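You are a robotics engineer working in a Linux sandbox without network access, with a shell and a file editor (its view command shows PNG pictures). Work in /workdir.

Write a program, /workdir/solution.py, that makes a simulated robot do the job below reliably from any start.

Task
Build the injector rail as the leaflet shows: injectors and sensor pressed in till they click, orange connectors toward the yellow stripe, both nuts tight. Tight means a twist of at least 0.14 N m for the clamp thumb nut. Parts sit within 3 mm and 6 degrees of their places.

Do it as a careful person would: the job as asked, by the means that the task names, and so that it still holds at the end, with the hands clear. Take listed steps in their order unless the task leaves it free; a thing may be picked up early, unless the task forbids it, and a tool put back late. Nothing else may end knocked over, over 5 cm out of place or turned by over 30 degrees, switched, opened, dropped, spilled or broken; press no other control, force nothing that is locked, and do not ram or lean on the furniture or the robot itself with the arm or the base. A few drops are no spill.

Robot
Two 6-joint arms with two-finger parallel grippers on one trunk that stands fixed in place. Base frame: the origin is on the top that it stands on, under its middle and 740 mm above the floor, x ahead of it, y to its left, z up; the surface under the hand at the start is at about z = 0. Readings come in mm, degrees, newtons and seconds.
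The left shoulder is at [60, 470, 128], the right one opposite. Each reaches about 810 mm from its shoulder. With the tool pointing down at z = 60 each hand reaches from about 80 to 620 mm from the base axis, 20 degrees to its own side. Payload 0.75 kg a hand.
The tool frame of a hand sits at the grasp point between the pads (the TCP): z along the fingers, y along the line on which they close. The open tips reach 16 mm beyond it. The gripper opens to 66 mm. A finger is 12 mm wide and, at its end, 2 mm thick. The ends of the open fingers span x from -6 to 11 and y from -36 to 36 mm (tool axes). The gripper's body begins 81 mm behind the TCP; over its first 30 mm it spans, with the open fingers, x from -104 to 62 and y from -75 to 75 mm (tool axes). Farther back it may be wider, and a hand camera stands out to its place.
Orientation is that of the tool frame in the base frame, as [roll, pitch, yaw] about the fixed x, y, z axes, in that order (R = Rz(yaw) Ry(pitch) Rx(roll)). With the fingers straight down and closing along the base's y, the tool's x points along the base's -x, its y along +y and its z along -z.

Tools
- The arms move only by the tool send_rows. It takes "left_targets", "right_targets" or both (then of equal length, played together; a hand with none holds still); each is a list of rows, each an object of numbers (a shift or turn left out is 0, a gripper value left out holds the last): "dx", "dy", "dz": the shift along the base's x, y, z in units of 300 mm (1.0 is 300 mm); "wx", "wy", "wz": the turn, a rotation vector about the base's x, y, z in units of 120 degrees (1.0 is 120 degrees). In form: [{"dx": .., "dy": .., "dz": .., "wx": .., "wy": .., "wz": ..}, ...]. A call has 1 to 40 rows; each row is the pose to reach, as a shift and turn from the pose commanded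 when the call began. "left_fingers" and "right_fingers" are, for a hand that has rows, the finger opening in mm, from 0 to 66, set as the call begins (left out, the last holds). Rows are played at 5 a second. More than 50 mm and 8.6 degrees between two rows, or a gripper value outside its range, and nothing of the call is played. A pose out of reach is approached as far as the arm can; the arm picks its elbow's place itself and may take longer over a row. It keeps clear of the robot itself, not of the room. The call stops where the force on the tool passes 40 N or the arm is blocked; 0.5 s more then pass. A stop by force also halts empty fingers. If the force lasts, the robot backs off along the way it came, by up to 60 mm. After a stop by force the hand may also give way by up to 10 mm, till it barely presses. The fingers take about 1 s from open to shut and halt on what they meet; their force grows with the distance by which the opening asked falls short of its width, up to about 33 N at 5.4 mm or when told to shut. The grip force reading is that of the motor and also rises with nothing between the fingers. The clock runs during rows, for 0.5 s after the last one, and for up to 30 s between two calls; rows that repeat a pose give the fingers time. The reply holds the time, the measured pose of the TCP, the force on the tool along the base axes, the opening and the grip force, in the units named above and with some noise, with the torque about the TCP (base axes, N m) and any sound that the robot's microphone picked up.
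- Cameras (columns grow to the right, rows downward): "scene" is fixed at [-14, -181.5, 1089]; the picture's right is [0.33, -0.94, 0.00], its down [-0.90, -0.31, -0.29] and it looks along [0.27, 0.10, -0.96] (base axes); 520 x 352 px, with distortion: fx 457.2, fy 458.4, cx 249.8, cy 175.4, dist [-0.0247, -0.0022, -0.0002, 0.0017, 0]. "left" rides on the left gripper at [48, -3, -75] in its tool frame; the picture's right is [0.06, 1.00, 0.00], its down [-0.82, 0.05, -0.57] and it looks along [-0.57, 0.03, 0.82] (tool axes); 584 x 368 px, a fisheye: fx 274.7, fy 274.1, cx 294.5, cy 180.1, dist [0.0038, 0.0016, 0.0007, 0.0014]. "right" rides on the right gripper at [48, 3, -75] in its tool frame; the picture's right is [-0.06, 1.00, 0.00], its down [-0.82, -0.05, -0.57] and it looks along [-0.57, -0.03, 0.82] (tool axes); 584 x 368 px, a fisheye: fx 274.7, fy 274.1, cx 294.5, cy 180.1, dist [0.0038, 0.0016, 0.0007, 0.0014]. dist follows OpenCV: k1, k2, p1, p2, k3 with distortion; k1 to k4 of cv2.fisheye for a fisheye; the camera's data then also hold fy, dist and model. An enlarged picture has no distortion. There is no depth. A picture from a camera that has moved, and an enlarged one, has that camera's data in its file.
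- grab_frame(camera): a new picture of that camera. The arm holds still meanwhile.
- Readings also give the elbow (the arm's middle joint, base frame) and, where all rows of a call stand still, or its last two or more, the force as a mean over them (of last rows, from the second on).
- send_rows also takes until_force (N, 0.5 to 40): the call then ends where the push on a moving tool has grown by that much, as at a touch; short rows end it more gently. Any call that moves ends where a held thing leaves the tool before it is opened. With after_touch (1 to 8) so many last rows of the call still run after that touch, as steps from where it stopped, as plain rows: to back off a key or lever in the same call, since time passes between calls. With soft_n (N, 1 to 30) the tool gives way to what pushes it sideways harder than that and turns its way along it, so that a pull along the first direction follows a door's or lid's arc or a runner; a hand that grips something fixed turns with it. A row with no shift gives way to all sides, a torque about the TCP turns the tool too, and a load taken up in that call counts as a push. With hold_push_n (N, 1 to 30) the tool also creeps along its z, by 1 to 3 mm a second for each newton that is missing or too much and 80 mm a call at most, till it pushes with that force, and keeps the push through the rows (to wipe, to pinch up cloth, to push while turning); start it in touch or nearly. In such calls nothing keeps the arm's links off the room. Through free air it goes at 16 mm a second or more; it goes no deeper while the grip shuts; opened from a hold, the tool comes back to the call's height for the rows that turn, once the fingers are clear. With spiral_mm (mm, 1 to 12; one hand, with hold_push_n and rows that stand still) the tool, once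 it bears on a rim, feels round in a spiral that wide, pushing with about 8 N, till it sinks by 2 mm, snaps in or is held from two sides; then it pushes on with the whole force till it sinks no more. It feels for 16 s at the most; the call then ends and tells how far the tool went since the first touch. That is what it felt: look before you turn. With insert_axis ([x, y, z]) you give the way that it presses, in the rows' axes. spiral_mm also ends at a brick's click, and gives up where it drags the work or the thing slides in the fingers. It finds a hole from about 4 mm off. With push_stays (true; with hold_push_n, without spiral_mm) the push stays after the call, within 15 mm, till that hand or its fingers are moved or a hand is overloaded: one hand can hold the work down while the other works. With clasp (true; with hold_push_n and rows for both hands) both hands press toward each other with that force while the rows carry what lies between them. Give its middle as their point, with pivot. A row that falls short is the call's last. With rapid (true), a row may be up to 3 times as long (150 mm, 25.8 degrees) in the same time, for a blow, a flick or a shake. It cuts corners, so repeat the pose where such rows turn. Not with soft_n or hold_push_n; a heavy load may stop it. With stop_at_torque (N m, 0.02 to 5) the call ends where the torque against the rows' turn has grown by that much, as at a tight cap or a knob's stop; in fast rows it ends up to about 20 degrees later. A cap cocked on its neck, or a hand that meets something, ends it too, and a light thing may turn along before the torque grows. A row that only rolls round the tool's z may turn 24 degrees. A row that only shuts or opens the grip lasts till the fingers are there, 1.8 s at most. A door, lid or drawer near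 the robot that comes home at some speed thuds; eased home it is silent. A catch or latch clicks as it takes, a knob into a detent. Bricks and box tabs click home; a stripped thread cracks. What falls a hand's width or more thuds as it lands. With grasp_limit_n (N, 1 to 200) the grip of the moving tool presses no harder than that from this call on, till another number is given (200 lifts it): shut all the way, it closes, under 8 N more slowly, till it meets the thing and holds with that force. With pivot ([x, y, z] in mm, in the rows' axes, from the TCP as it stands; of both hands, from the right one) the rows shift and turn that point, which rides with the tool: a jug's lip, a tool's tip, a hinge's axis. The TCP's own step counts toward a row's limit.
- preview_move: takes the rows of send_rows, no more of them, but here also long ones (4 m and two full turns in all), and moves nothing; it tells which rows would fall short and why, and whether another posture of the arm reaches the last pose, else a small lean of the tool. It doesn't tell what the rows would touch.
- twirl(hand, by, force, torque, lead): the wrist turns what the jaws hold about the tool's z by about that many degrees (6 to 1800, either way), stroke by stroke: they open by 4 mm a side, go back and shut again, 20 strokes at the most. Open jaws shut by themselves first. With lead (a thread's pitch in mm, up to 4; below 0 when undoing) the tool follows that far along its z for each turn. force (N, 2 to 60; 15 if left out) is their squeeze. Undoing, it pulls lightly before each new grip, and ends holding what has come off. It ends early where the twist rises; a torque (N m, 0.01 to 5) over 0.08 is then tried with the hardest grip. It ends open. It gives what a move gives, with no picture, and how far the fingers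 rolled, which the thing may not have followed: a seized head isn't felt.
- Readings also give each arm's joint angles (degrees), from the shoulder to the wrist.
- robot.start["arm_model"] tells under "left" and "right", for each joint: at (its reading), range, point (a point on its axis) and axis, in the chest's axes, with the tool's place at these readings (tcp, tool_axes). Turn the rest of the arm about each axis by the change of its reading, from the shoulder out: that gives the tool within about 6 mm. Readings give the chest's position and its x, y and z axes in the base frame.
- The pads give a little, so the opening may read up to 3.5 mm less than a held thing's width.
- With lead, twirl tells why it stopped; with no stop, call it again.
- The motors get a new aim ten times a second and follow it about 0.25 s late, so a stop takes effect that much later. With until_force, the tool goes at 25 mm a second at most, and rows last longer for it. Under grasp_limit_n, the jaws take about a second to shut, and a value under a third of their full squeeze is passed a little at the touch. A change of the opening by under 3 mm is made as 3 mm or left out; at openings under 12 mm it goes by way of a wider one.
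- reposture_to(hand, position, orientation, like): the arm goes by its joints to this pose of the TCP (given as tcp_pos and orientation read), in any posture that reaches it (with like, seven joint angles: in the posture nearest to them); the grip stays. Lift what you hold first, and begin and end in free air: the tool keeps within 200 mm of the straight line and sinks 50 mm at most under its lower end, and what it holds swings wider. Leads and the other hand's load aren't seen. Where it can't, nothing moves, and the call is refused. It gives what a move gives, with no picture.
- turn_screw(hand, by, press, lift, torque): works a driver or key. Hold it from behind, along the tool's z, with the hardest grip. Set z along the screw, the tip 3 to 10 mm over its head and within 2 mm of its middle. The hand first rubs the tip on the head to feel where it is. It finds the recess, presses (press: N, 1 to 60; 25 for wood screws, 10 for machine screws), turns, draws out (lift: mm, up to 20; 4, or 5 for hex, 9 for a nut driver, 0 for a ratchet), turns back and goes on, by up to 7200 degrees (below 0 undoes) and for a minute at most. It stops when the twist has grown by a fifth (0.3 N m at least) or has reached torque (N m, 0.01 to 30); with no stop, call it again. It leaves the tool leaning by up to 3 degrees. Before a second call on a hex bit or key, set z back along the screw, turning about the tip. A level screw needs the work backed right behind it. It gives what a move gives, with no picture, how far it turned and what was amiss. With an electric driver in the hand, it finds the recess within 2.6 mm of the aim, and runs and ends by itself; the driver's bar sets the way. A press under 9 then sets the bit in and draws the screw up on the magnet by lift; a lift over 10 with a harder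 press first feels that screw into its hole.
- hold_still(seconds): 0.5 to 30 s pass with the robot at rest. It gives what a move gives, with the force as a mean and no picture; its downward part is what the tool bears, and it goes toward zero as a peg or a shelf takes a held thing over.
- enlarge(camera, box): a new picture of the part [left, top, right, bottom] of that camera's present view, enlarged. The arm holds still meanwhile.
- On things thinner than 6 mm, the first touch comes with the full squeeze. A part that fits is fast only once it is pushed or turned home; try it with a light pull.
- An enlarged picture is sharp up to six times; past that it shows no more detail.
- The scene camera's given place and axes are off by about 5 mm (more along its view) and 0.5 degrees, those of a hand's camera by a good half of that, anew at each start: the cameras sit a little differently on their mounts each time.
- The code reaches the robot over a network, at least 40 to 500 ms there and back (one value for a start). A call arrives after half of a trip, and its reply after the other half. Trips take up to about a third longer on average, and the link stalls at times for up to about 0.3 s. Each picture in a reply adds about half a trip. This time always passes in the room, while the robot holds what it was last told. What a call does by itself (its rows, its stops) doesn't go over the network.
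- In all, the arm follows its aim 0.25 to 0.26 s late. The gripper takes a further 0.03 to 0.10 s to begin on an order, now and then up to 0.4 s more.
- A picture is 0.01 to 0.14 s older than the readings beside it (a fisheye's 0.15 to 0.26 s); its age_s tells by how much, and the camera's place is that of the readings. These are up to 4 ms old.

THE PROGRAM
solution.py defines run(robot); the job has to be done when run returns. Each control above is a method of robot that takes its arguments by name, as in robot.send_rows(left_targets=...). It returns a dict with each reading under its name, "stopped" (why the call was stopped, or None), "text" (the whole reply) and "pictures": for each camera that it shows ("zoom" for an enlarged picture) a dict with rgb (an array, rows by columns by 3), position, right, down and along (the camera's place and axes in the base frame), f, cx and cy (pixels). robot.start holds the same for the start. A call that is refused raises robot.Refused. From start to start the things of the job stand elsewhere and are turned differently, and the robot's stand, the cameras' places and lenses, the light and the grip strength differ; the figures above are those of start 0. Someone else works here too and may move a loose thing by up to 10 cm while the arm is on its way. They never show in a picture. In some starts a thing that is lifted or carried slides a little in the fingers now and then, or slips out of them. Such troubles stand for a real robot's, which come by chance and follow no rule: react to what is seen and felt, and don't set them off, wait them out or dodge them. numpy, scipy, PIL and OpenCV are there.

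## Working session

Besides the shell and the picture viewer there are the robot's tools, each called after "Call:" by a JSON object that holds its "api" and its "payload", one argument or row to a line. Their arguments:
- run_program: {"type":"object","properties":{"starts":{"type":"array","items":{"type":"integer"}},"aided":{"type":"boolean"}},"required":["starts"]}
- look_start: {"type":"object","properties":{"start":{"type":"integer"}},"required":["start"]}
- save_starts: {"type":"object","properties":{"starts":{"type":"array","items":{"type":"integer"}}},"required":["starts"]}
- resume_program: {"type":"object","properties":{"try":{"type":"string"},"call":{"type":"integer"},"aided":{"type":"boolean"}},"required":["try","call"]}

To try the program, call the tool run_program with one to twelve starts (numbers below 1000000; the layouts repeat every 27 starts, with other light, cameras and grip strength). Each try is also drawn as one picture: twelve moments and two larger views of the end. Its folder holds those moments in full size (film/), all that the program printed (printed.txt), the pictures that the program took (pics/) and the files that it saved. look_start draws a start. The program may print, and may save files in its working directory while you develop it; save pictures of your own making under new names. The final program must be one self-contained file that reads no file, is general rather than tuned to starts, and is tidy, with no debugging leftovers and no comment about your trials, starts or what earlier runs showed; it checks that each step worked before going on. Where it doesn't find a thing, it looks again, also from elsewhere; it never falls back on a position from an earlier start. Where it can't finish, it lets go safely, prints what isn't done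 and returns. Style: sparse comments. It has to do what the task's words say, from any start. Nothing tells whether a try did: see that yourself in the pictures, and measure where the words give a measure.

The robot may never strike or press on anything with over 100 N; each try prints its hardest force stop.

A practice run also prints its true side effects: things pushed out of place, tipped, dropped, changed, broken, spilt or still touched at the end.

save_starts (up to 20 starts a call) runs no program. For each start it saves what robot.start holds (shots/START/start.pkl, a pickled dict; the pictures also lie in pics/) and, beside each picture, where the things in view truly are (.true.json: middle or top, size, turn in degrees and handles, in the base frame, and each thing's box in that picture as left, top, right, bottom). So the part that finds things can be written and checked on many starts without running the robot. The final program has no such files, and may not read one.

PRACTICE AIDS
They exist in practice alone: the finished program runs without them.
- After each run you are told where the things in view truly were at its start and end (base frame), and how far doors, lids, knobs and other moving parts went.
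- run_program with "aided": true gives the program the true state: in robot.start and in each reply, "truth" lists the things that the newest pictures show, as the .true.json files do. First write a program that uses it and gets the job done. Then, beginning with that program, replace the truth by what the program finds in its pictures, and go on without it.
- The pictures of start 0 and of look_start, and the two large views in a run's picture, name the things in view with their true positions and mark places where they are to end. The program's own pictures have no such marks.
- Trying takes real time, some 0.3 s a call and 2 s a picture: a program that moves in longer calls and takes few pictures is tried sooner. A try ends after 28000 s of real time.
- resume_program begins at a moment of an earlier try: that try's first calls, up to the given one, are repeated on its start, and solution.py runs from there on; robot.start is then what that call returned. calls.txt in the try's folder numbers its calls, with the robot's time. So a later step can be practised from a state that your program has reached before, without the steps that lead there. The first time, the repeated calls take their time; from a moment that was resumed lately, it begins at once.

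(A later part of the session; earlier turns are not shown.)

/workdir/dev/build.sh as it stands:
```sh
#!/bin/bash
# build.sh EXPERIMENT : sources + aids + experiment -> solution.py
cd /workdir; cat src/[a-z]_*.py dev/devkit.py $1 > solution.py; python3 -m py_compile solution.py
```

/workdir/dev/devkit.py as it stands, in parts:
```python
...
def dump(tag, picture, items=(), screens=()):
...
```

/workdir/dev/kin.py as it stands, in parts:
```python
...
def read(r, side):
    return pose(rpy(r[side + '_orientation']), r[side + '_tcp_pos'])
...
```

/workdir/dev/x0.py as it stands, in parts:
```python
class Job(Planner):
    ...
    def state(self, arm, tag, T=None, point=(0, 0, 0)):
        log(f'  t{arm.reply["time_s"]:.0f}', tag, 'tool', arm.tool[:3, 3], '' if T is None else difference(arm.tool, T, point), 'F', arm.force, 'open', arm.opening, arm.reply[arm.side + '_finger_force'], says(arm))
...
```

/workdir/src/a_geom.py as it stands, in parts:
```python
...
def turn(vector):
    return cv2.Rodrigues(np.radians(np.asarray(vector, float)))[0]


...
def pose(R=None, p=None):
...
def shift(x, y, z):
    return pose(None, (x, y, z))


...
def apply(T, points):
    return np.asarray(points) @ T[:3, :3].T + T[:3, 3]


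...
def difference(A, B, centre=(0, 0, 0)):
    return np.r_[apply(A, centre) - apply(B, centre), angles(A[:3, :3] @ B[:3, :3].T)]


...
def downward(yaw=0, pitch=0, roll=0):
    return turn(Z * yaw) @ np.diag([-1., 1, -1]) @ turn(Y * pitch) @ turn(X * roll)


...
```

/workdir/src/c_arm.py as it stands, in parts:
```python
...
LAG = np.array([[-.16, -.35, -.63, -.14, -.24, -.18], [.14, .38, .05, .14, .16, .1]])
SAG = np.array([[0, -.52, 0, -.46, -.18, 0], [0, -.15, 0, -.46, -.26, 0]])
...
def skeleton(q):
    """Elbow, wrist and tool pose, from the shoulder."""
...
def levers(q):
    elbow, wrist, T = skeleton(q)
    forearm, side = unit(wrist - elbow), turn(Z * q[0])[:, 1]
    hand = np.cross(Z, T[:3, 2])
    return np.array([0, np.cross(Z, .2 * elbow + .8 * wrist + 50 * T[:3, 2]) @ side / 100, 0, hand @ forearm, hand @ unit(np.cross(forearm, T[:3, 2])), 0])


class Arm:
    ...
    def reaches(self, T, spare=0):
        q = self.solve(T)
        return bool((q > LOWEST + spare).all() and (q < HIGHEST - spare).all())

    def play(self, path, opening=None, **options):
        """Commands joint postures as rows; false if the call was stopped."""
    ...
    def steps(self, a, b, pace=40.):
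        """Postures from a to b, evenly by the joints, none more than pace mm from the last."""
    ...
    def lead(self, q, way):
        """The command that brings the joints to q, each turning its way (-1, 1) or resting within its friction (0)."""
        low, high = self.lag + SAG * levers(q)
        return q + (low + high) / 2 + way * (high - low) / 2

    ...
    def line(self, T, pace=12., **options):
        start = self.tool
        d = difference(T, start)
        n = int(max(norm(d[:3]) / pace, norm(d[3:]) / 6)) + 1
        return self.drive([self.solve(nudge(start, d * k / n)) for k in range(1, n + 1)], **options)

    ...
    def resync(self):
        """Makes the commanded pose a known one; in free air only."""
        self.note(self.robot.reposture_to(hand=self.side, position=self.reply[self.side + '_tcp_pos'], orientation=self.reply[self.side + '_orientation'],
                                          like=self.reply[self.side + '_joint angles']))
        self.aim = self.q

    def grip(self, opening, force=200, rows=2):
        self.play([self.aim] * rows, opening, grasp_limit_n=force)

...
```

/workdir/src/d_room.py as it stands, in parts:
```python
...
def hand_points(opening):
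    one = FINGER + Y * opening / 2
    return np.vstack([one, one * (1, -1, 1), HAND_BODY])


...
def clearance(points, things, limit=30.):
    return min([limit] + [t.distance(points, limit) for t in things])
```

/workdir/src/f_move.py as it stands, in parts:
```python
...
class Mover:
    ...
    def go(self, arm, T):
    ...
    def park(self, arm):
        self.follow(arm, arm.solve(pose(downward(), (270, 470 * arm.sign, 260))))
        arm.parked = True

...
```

```bash
cd /workdir; head -16 runs/025_start15/out.txt | cut -c1-230; cat > dev/t12.py <<'E'
import pickle,sys,numpy as np
exec(open('/workdir/src/a_geom.py').read()+open('/workdir/src/b_vision.py').read()+open('/workdir/src/c_arm.py').read())
np.set_printoptions(precision=2,suppress=True,linewidth=200)
for run in sys.argv[1:]:
  rec=pickle.load(open(f'/workdir/runs/{run}/rec.pkl','rb'))
  for side in ('left','right'):
    D=[];Tq=[];Lv=[];tags=[]
    for tag,s,aim,q,F,M,mF,st in rec:
        if s!=side: continue
        if st: break
        T=skeleton(q)[2]; J=np.array([difference(skeleton(q+.01*e)[2],T)*100 for e in np.eye(6)]); J[:,:3]*=57.3/1000
        F=np.array(mF) if mF is not None else F
        D.append(aim-q);Tq.append(J@np.r_[F,M]);Lv.append(levers(q));tags.append(tag)
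    D,Tq,Lv=map(np.array,(D,Tq,Lv)); print(run,side,len(D))
    for d,t,g in zip(D,Tq,tags): print(g,d,t)
E
python3 dev/t12.py 025_start15 | head -40
```

```text
  t29 push 35 tool [319.4 455.   16.5]  F [-13.4   1.9  21.2] open 0.0 23.8 
  t31 push 45 tool [319.8 454.3  16.6]  F [-0.3 -1.   0.1] open 0.0 0.0 stops so far: 1, the hardest at 47 N
  t33 push 55 tool [319.9 454.4  16.6]  F [-2.4  0.8 -0.4] open 0.0 0.1 stops so far: 2, the hardest at 50 N
  t35 push 65 tool [319.5 454.3  17.3]  F [-6.1  0.6  0.6] open 0.0 0.0 stops so far: 3, the hardest at 60 N
  t38 push 45 tool [320.4 454.5  16.4]  F [-0.4  0.3  6. ] open 0.4 0.2 stops so far: 4, the hardest at 60 N
  t39 up tool [321.9 454.7  47.4] [ 2.27 -1.39  2.4   0.01 -0.89 -0.18] F [ 0.3 -0.9 -0.3] open 0.0 0.0 stops so far: 4, the hardest at 60 N
  t60 push 35 tool [164.9  83.2  15.1]  F [-0.5  3.6  3.6] open 0.4 1.8 stops so far: 4, the hardest at 60 N
  t63 push 45 tool [165.2  83.1  14.9]  F [-2.  10.1 21. ] open 1.5 5.1 stops so far: 4, the hardest at 60 N
  t65 push 55 tool [165.1  83.4  15. ]  F [-1.2  4.3 -0.8] open 2.7 0.2 stops so far: 5, the hardest at 60 N
  t68 push 65 tool [166.2  81.6  15.3]  F [-0.1  2.4 -0.4] open 5.3 0.2 stops so far: 6, the hardest at 60 N
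  t70 push 45 tool [165.3  80.8  14.7]  F [-0.6  9.1 11. ] open 6.1 2.1 stops so far: 6, the hardest at 60 N
  t72 up tool [163.7  83.   49.1] [ 0.05 -0.66  4.1  -0.86 -0.05  0.04] F [ 1.7 -4.4 -0.6] open 5.3 0.0 stops so far: 6, the hardest at 60 N
  t95 push 35 tool [556.6 314.8  16.7]  F [ 5.4 -1.3  0. ] open 5.3 0.1 stops so far: 6, the hardest at 60 N
  t98 push 45 tool [557.8 314.   16.2]  F [ 2.1  0.5 11. ] open 5.3 0.0 stops so far: 6, the hardest at 60 N
  t100 push 55 tool [556.9 314.4  16.2]  F [-0.3 -1.7 17.7] open 4.6 0.2 stops so far: 6, the hardest at 60 N
  t103 push 65 tool [557.3 314.   16.2]  F [ 2.6 -0.7  2.9] open 5.3 0.0 stops so far: 7, the hardest at 60 N
025_start15 left 11
free [ 0.11 -0.78 -0.08  0.24 -0.26 -0.14] [-0.18  0.07 -0.63 -0.07 -0.35  0.01]
free [-0.11 -0.91  0.02  0.13 -0.3  -0.09] [-0.19  0.04 -0.12 -0.04  0.03  0.04]
still [-0.09 -0.92  0.05  0.13 -0.33 -0.07] [-0.1   0.11 -0.03 -0.02  0.05  0.02]
free [-0.07 -1.13 -0.08  0.16  0.04 -0.09] [-0.1  -0.03 -1.11 -0.11 -0.62 -0.04]
still [-0.07 -1.11 -0.1   0.16  0.04 -0.09] [ 0.05  0.05 -1.07  0.01 -0.62  0.  ]
free [-0.02 -0.53 -0.24  0.12 -0.06  0.04] [ 0.18  0.21  0.47  0.01  0.18 -0.06]
still [-0.02 -0.55 -0.22  0.12 -0.07  0.04] [ 0.    0.11  0.41 -0.07  0.2  -0.04]
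free [-0.16 -0.62 -0.47  0.11 -0.14 -0.17] [0.02 0.61 1.2  0.02 0.2  0.01]
still [-0.12 -0.58 -0.47  0.04 -0.11 -0.19] [ 0.13  0.51  0.86  0.03  0.07 -0.03]
push [-0.    0.62 -0.18 -0.22 -1.25  0.17] [ 0.08 -5.36 -0.67 -0.08  2.36 -0.01]
push [-0.    0.63 -0.18 -0.22 -1.28  0.17] [ 0.15 -4.12  1.06  0.02  2.82  0.01]
025_start15 right 9
free [-0.14 -0.15 -0.5   0.04  0.06 -0.16] [ 0.22  0.17 -0.2   0.02 -0.2  -0.05]
free [-0.1  -0.22 -0.52  0.08 -0.04 -0.29] [ 0.13  0.15 -0.03  0.03  0.08 -0.02]
still [-0.06 -0.23 -0.51 -0.05 -0.03 -0.18] [ 0.08  0.07 -0.3  -0.   -0.05  0.01]
free [-0.04 -0.14 -0.48 -0.2  -0.02  0.11] [ 0.15  0.1  -0.05 -0.   -0.16 -0.04]
still [-0.04 -0.14 -0.48 -0.2  -0.02  0.11] [ 0.11  0.06  0.12  0.01 -0.06 -0.02]
free [-0.3  -0.42 -0.5   0.09  0.01 -0.65] [-0.02 -0.02 -0.72  0.08 -0.33  0.05]
still [-0.38 -0.44 -0.5   0.23  0.02 -0.83] [-0.16  0.07 -0.44 -0.03 -0.18  0.03]
free [-0.23 -0.15 -0.54  0.1   0.06 -0.21] [ 0.13  0.36  0.05  0.   -0.36 -0.03]
still [-0.22 -0.15 -0.52  0.1   0.04 -0.2 ] [ 0.07  0.34 -0.13 -0.05 -0.45 -0.05]
```

```bash
cd /workdir; cat > dev/x3.py <<'E'
K = np.array([3., 3.2, 3, 2, 2.4, 1.5])
def jac(q):
    T = skeleton(q)[2]; return np.array([difference(skeleton(q + .01 * e)[2], T) * 100 for e in np.eye(6)]) * np.repeat((.0573, 1), 3)
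def run(robot):
    J = Job(robot); rec = []; rng = np.random.default_rng(1)
    for a in J.arms: J.park(a); a.resync()
    def note(a, tag): rec.append((tag, a.side, a.aim.copy(), a.q.copy(), a.force.copy(), np.array(a.reply[a.side + '_ft_torque']), a.reply.get(a.side + '_mean force'), a.reply['stopped']))
    for a in J.arms:
        a.grip(0); n = 0
        for k in range(200):
            p = a.base[:3, 3] * (1, 1, 0) + turn(Z * rng.uniform(-80, 0) * a.sign)[:, 0] * (260, 400, 520)[n] + Z * 45
            T = pose(downward(rng.uniform(-60, 60)), p)
            if not a.reaches(T, 5) or clearance(apply(shift(0, 0, -30) @ T, hand_points(0)), J.things, 40) < 35: continue
            J.go(a, T); note(a, 'free')
            a.line(shift(0, 0, -31) @ T, 5, free=False); q0 = a.q
            for f in (8, 16, 24, 24, 24, 24, 24, 10, 0):
                W = np.r_[rng.normal(0, f / 7, 2), f, rng.normal(0, f / 150, 3)]
                a.play(a.steps(a.aim, a.lead(q0, 0) - jac(q0) @ W / K, 5) + [a.lead(q0, 0) - jac(q0) @ W / K] * 2); note(a, 'push'); a.play([a.aim] * 3); note(a, 'push')
                J.state(a, f'push {W[:3]}')
            a.line(T); note(a, 'free'); J.state(a, 'up', T)
            n += 1
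            if n == 3: break
    _pk.dump(rec, open('rec.pkl', 'wb'))
E
dev/build.sh "dev/x0.py dev/x3.py"
cat > dev/t12.py <<'E'
import pickle,sys,numpy as np
exec(open('/workdir/src/a_geom.py').read()+open('/workdir/src/b_vision.py').read()+open('/workdir/src/c_arm.py').read())
np.set_printoptions(precision=2,suppress=True,linewidth=200)
for run in sys.argv[1:]:
  rec=pickle.load(open(f'/workdir/runs/{run}/rec.pkl','rb'))
  for side in ('left','right'):
    D=[];Tq=[]
    for tag,s,aim,q,F,M,mF,st in rec:
        if s!=side: continue
        if st: break
        T=skeleton(q)[2]; J=np.array([difference(skeleton(q+.01*e)[2],T)*100 for e in np.eye(6)]); J[:,:3]*=57.3/1000
        D.append(aim-q-(LAG+SAG*levers(q)).mean(0));Tq.append(J@np.r_[F,M])
    D,Tq=map(np.array,(D,Tq)); print(run,side,len(D))
    for j in range(6):
        c=np.polyfit(Tq[:,j],D[:,j],1); print('  ',j,'K %.2f off %.2f res %.2f range %.1f corr %.2f'%(-1/c[0],c[1],np.std(D[:,j]-np.polyval(c,Tq[:,j])),np.ptp(Tq[:,j]),np.corrcoef(Tq[:,j],D[:,j])[0,1]))
E
```

```text
(no output)
```

Call:
{"api": "run_program", "payload": {
  "starts": [15,4],
  "aided": true
}}

```text
start 15: the program ran to its end; ended at 205 s after 133 calls; force stops 1, the hardest at 40 N; side effects: none; picture: runs/026_start15/film.png
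truly, at the start (base frame, mm): injector rail body middle [280.0, -42.0, 45.0], turned -90.0 degrees; injector seal middle [89.0, 207.0, 6.0], turned 158.0 degrees; injector seal middle [400.0, 319.0, 6.0], turned 29.0 degrees; injector seal middle [194.0, 39.0, 6.0], turned 57.0 degrees; injector seal middle [379.0, 84.0, 6.0], turned -118.0 degrees; clamp bar middle [236.0, -240.0, 4.0], turned -5.0 degrees; gas injector middle [221.0, 241.0, 10.0], turned 170.0 degrees; gas injector middle [375.0, -25.0, 10.0], turned -164.0 degrees; gas injector middle [476.0, 249.0, 10.0], turned -163.0 degrees; gas injector middle [177.0, -76.0, 10.0], turned -24.0 degrees; clamp thumb nut middle [466.0, -371.0, 8.0], turned 101.0 degrees; clamp thumb nut middle [174.0, -148.0, 8.0], turned -41.0 degrees; pressure sensor middle [87.0, -228.0, 11.0], turned 112.0 degrees; injector block middle [315.0, 250.0, 16.0], turned -90.0 degrees; leaflet middle [529.0, -125.0, 133.0], turned -88.0 degrees; sensor block middle [360.0, -360.0, 10.0], turned -90.0 degrees
truly, at the end (base frame, mm): injector rail body middle [280.0, -42.0, 45.0], turned -90.0 degrees; injector seal middle [89.0, 207.0, 6.0], turned 158.0 degrees; injector seal middle [400.0, 319.0, 6.0], turned 29.0 degrees; injector seal middle [194.0, 39.0, 6.0], turned 57.0 degrees; injector seal middle [379.0, 84.0, 6.0], turned -118.0 degrees; clamp bar middle [236.0, -240.0, 4.0], turned -5.0 degrees; gas injector middle [221.0, 241.0, 10.0], turned 170.0 degrees; gas injector middle [375.0, -25.0, 10.0], turned -164.0 degrees; gas injector middle [476.0, 249.0, 10.0], turned -163.0 degrees; gas injector middle [177.0, -76.0, 10.0], turned -24.0 degrees; clamp thumb nut middle [466.0, -371.0, 8.0], turned 101.0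 degrees; clamp thumb nut middle [174.0, -148.0, 8.0], turned -41.0 degrees; pressure sensor middle [87.0, -228.0, 11.0], turned 112.0 degrees; sensor block middle [360.0, -360.0, 10.0], turned -90.0 degrees; injector block middle [315.0, 250.0, 16.0], turned -90.0 degrees; leaflet middle [529.0, -125.0, 133.0], turned -88.0 degrees

start 4: the program ran to its end; ended at 218 s after 133 calls; force stops 2, the hardest at 40 N; side effects: none; picture: runs/026_start4/film.png
truly, at the start (base frame, mm): injector rail body middle [260.0, 49.0, 45.0], turned 18.0 degrees; injector seal middle [396.0, 424.0, 6.0], turned -167.0 degrees; injector seal middle [349.0, 169.0, 6.0], turned 44.0 degrees; injector seal middle [238.0, 261.0, 6.0], turned -125.0 degrees; injector seal middle [267.0, 205.0, 6.0], turned -165.0 degrees; clamp bar middle [147.0, -258.0, 4.0], turned -125.0 degrees; gas injector middle [262.0, 493.0, 10.0], turned 62.0 degrees; gas injector middle [400.0, 327.0, 10.0], turned 176.0 degrees; gas injector middle [185.0, 397.0, 10.0], turned 103.0 degrees; gas injector middle [380.0, 503.0, 10.0], turned -113.0 degrees; clamp thumb nut middle [286.0, -129.0, 8.0], turned -21.0 degrees; clamp thumb nut middle [361.0, -347.0, 8.0], turned 131.0 degrees; pressure sensor middle [248.0, -75.0, 11.0], turned 16.0 degrees; sensor block middle [360.0, -260.0, 10.0], turned -90.0 degrees; injector block middle [315.0, 350.0, 16.0], turned -90.0 degrees; leaflet middle [583.0, 133.0, 133.0], turned -96.0 degrees
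truly, at the end (base frame, mm): injector rail body middle [260.0, 49.0, 45.0], turned 18.0 degrees; injector seal middle [396.0, 424.0, 6.0], turned -167.0 degrees; injector seal middle [349.0, 169.0, 6.0], turned 44.0 degrees; injector seal middle [238.0, 261.0, 6.0], turned -125.0 degrees; injector seal middle [267.0, 205.0, 6.0], turned -165.0 degrees; clamp bar middle [147.0, -258.0, 4.0], turned -125.0 degrees; gas injector middle [262.0, 493.0, 10.0], turned 62.0 degrees; gas injector middle [400.0, 327.0, 10.0], turned 176.0 degrees; gas injector middle [185.0, 397.0, 10.0], turned 103.0 degrees; gas injector middle [380.0, 503.0, 10.0], turned -113.0 degrees; clamp thumb nut middle [286.0, -129.0, 8.0], turned -21.0 degrees; clamp thumb nut middle [361.0, -347.0, 8.0], turned 131.0 degrees; pressure sensor middle [248.0, -75.0, 11.0], turned 16.0 degrees; sensor block middle [360.0, -260.0, 10.0], turned -90.0 degrees; injector block middle [315.0, 350.0, 16.0], turned -90.0 degrees
```

```bash
cd /workdir; head -30 runs/026_start15/out.txt | cut -c1-200; python3 dev/t12.py 026_start15 026_start4
```

```text
  t18 push [-0.2  -0.48  8.  ] tool [320.8 455.1  16.3]  F [ 0.3  1.5 13.6] open 0.0 23.0 
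  t21 push [-2.54 -0.86 16.  ] tool [320.8 455.1  16.3]  F [ 1.1 -0.8 19.2] open 0.0 23.3 
  t23 push [-1.76 -5.65 24.  ] tool [320.7 455.1  16.3]  F [ 3.2 -3.7 34.2] open 0.0 23.1 
  t26 push [-2.34 -0.25 24.  ] tool [320.7 455.1  16.3]  F [ 2.8  0.1 30.7] open 0.0 23.2 
  t28 push [ 0.12 -1.74 24.  ] tool [320.7 455.1  16.3]  F [ 6.5 -1.1 32.5] open 0.0 23.5 
  t30 push [-2.81  2.51 24.  ] tool [320.7 455.1  16.3]  F [-0.4  1.4 30.7] open 0.0 23.0 
  t33 push [ 3.14 -0.07 24.  ] tool [320.6 455.1  16.3]  F [13.1 -0.9 33.8] open 0.0 23.3 
  t36 push [ 0.39 -1.4  10.  ] tool [320.7 455.1  16.4]  F [ 1.2 -0.6 13. ] open 0.0 23.0 
  t38 push [0. 0. 0.] tool [321.5 455.1  16.7]  F [-4.2  0.  -0.2] open 0.0 22.9 
  t40 up tool [320.  456.2  43.8] [ 0.37  0.11 -1.2   0.09  0.05  0.13] F [ 4.4  0.1 -1.6] open 0.0 22.9 
  t49 push [0.86 0.29 8.  ] tool [456.2 411.6  16.5]  F [4.2 0.3 8.8] open 0.0 23.5 
  t52 push [-0.25 -1.02 16.  ] tool [456.1 411.5  16.4]  F [ 7.1 -1.7 19.4] open 0.0 23.2 
  t54 push [-4.1   3.03 24.  ] tool [456.  411.6  16.4]  F [ 5.4  2.7 31.4] open 0.0 23.3 
  t57 push [ 1.53  1.61 24.  ] tool [456.  411.6  16.6]  F [ 8.   0.7 25.6] open 0.0 23.0 
  t59 push [-0.89  3.62 24.  ] tool [456.1 411.6  16.6]  F [ 4.5  1.  25.9] open 0.0 23.1 
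  t62 push [-4.89  1.14 24.  ] tool [456.1 411.6  16.5]  F [ 1.7  0.4 27.1] open 0.0 22.9 
  t65 push [ 2.29  4.18 24.  ] tool [456.  411.6  16.6]  F [ 9.4  2.5 27.2] open 0.0 23.1 
  t68 push [ 2.5  -0.16 10.  ] tool [455.8 411.6  16.6]  F [3.9 0.4 7.6] open 0.0 23.5 
  t71 push [0. 0. 0.] tool [455.6 411.7  16.4]  F [-3.5  0.1 -1.2] open 0.0 22.8 
  t72 up tool [455.9 411.7  44. ] [ 0.21  0.29 -1.    0.    0.    0.17] F [ 4.6 -0.7 -0.3] open 0.0 23.0 
  t81 push [-2.82  0.71  8.  ] tool [567.5 354.5  15.8]  F [ 2.  -0.2  8.6] open 0.0 23.4 
  t84 push [ 1.35 -1.92 16.  ] tool [567.4 354.5  15.9]  F [12.9 -2.7 19.2] open 0.0 23.3 
  t87 push [-1.39  0.95 24.  ] tool [567.2 354.6  15.9]  F [15.4 -2.3 29.8] open 0.0 23.1 
  t90 push [-3.26  0.02 24.  ] tool [567.3 354.6  16. ]  F [ 5.5 -1.2 26. ] open 0.0 22.8 
  t92 push [-0.18 -0.18 24.  ] tool [567.2 354.6  15.9]  F [ 9.7 -3.  26.6] open 0.0 23.2 
  t94 push [ 1.46  0.97 24.  ] tool [567.2 354.7  15.9]  F [ 9.4 -1.1 26.1] open 0.0 23.2 
  t97 push [-3.62 -3.09 24.  ] tool [567.2 354.5  15.9]  F [ 6.8 -4.4 26.2] open 0.0 23.2 
  t100 push [ 0.23 -3.05 10.  ] tool [567.1 354.8  15.8]  F [ 5.4 -3.  11.4] open 0.0 23.0 
  t103 push [0. 0. 0.] tool [567.3 354.8  16.1]  F [-2.8  0.1 -0.9] open 0.0 22.8 
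  t105 up tool [566.7 355.   43.4] [-0.33  0.43 -1.6   0.04  0.13  0.12] F [ 5.4  0.1 -0.1] open 0.0 23.1 
026_start15 left 60
   0 K 3.01 off -0.01 res 0.12 range 3.3 corr -0.88
   1 K 3.94 off 0.14 res 0.28 range 19.5 corr -0.98
   2 K 7.33 off 0.06 res 0.23 range 16.1 corr -0.93
   3 K 1.54 off 0.06 res 0.10 range 1.5 corr -0.90
   4 K 3.83 off 0.08 res 0.19 range 4.4 corr -0.82
   5 K 0.76 off -0.01 res 0.12 range 0.2 corr -0.42
026_start15 right 13
   0 K 2.71 off -0.01 res 0.06 range 3.5 corr -0.99
   1 K 4.05 off 0.12 res 0.11 range 9.4 corr -0.99
   2 K 6.93 off 0.12 res 0.10 range 12.5 corr -0.99
   3 K 1.38 off 0.03 res 0.13 range 1.9 corr -0.95
   4 K 4.09 off -0.01 res 0.11 range 3.3 corr -0.93
   5 K 0.60 off 0.04 res 0.09 range 0.2 corr -0.66
026_start4 left 49
   0 K 2.66 off 0.02 res 0.13 range 3.7 corr -0.92
   1 K 4.21 off 0.28 res 0.29 range 19.0 corr -0.97
   2 K 7.36 off 0.16 res 0.20 range 15.5 corr -0.95
   3 K 1.57 off -0.03 res 0.12 range 1.5 corr -0.88
   4 K 5.08 off 0.08 res 0.17 range 3.9 corr -0.79
   5 K 0.54 off 0.11 res 0.18 range 0.2 corr -0.43
026_start4 right 11
   0 K 3.80 off -0.10 res 0.06 range 0.7 corr -0.70
   1 K 4.26 off 0.22 res 0.13 range 8.9 corr -0.98
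   2 K 6.84 off 0.16 res 0.10 range 10.5 corr -0.98
   3 K 7.13 off 0.02 res 0.09 range 0.4 corr -0.19
   4 K 5.65 off 0.01 res 0.13 range 1.8 corr -0.65
   5 K -60.36 off -0.08 res 0.10 range 0.1 corr 0.01
```

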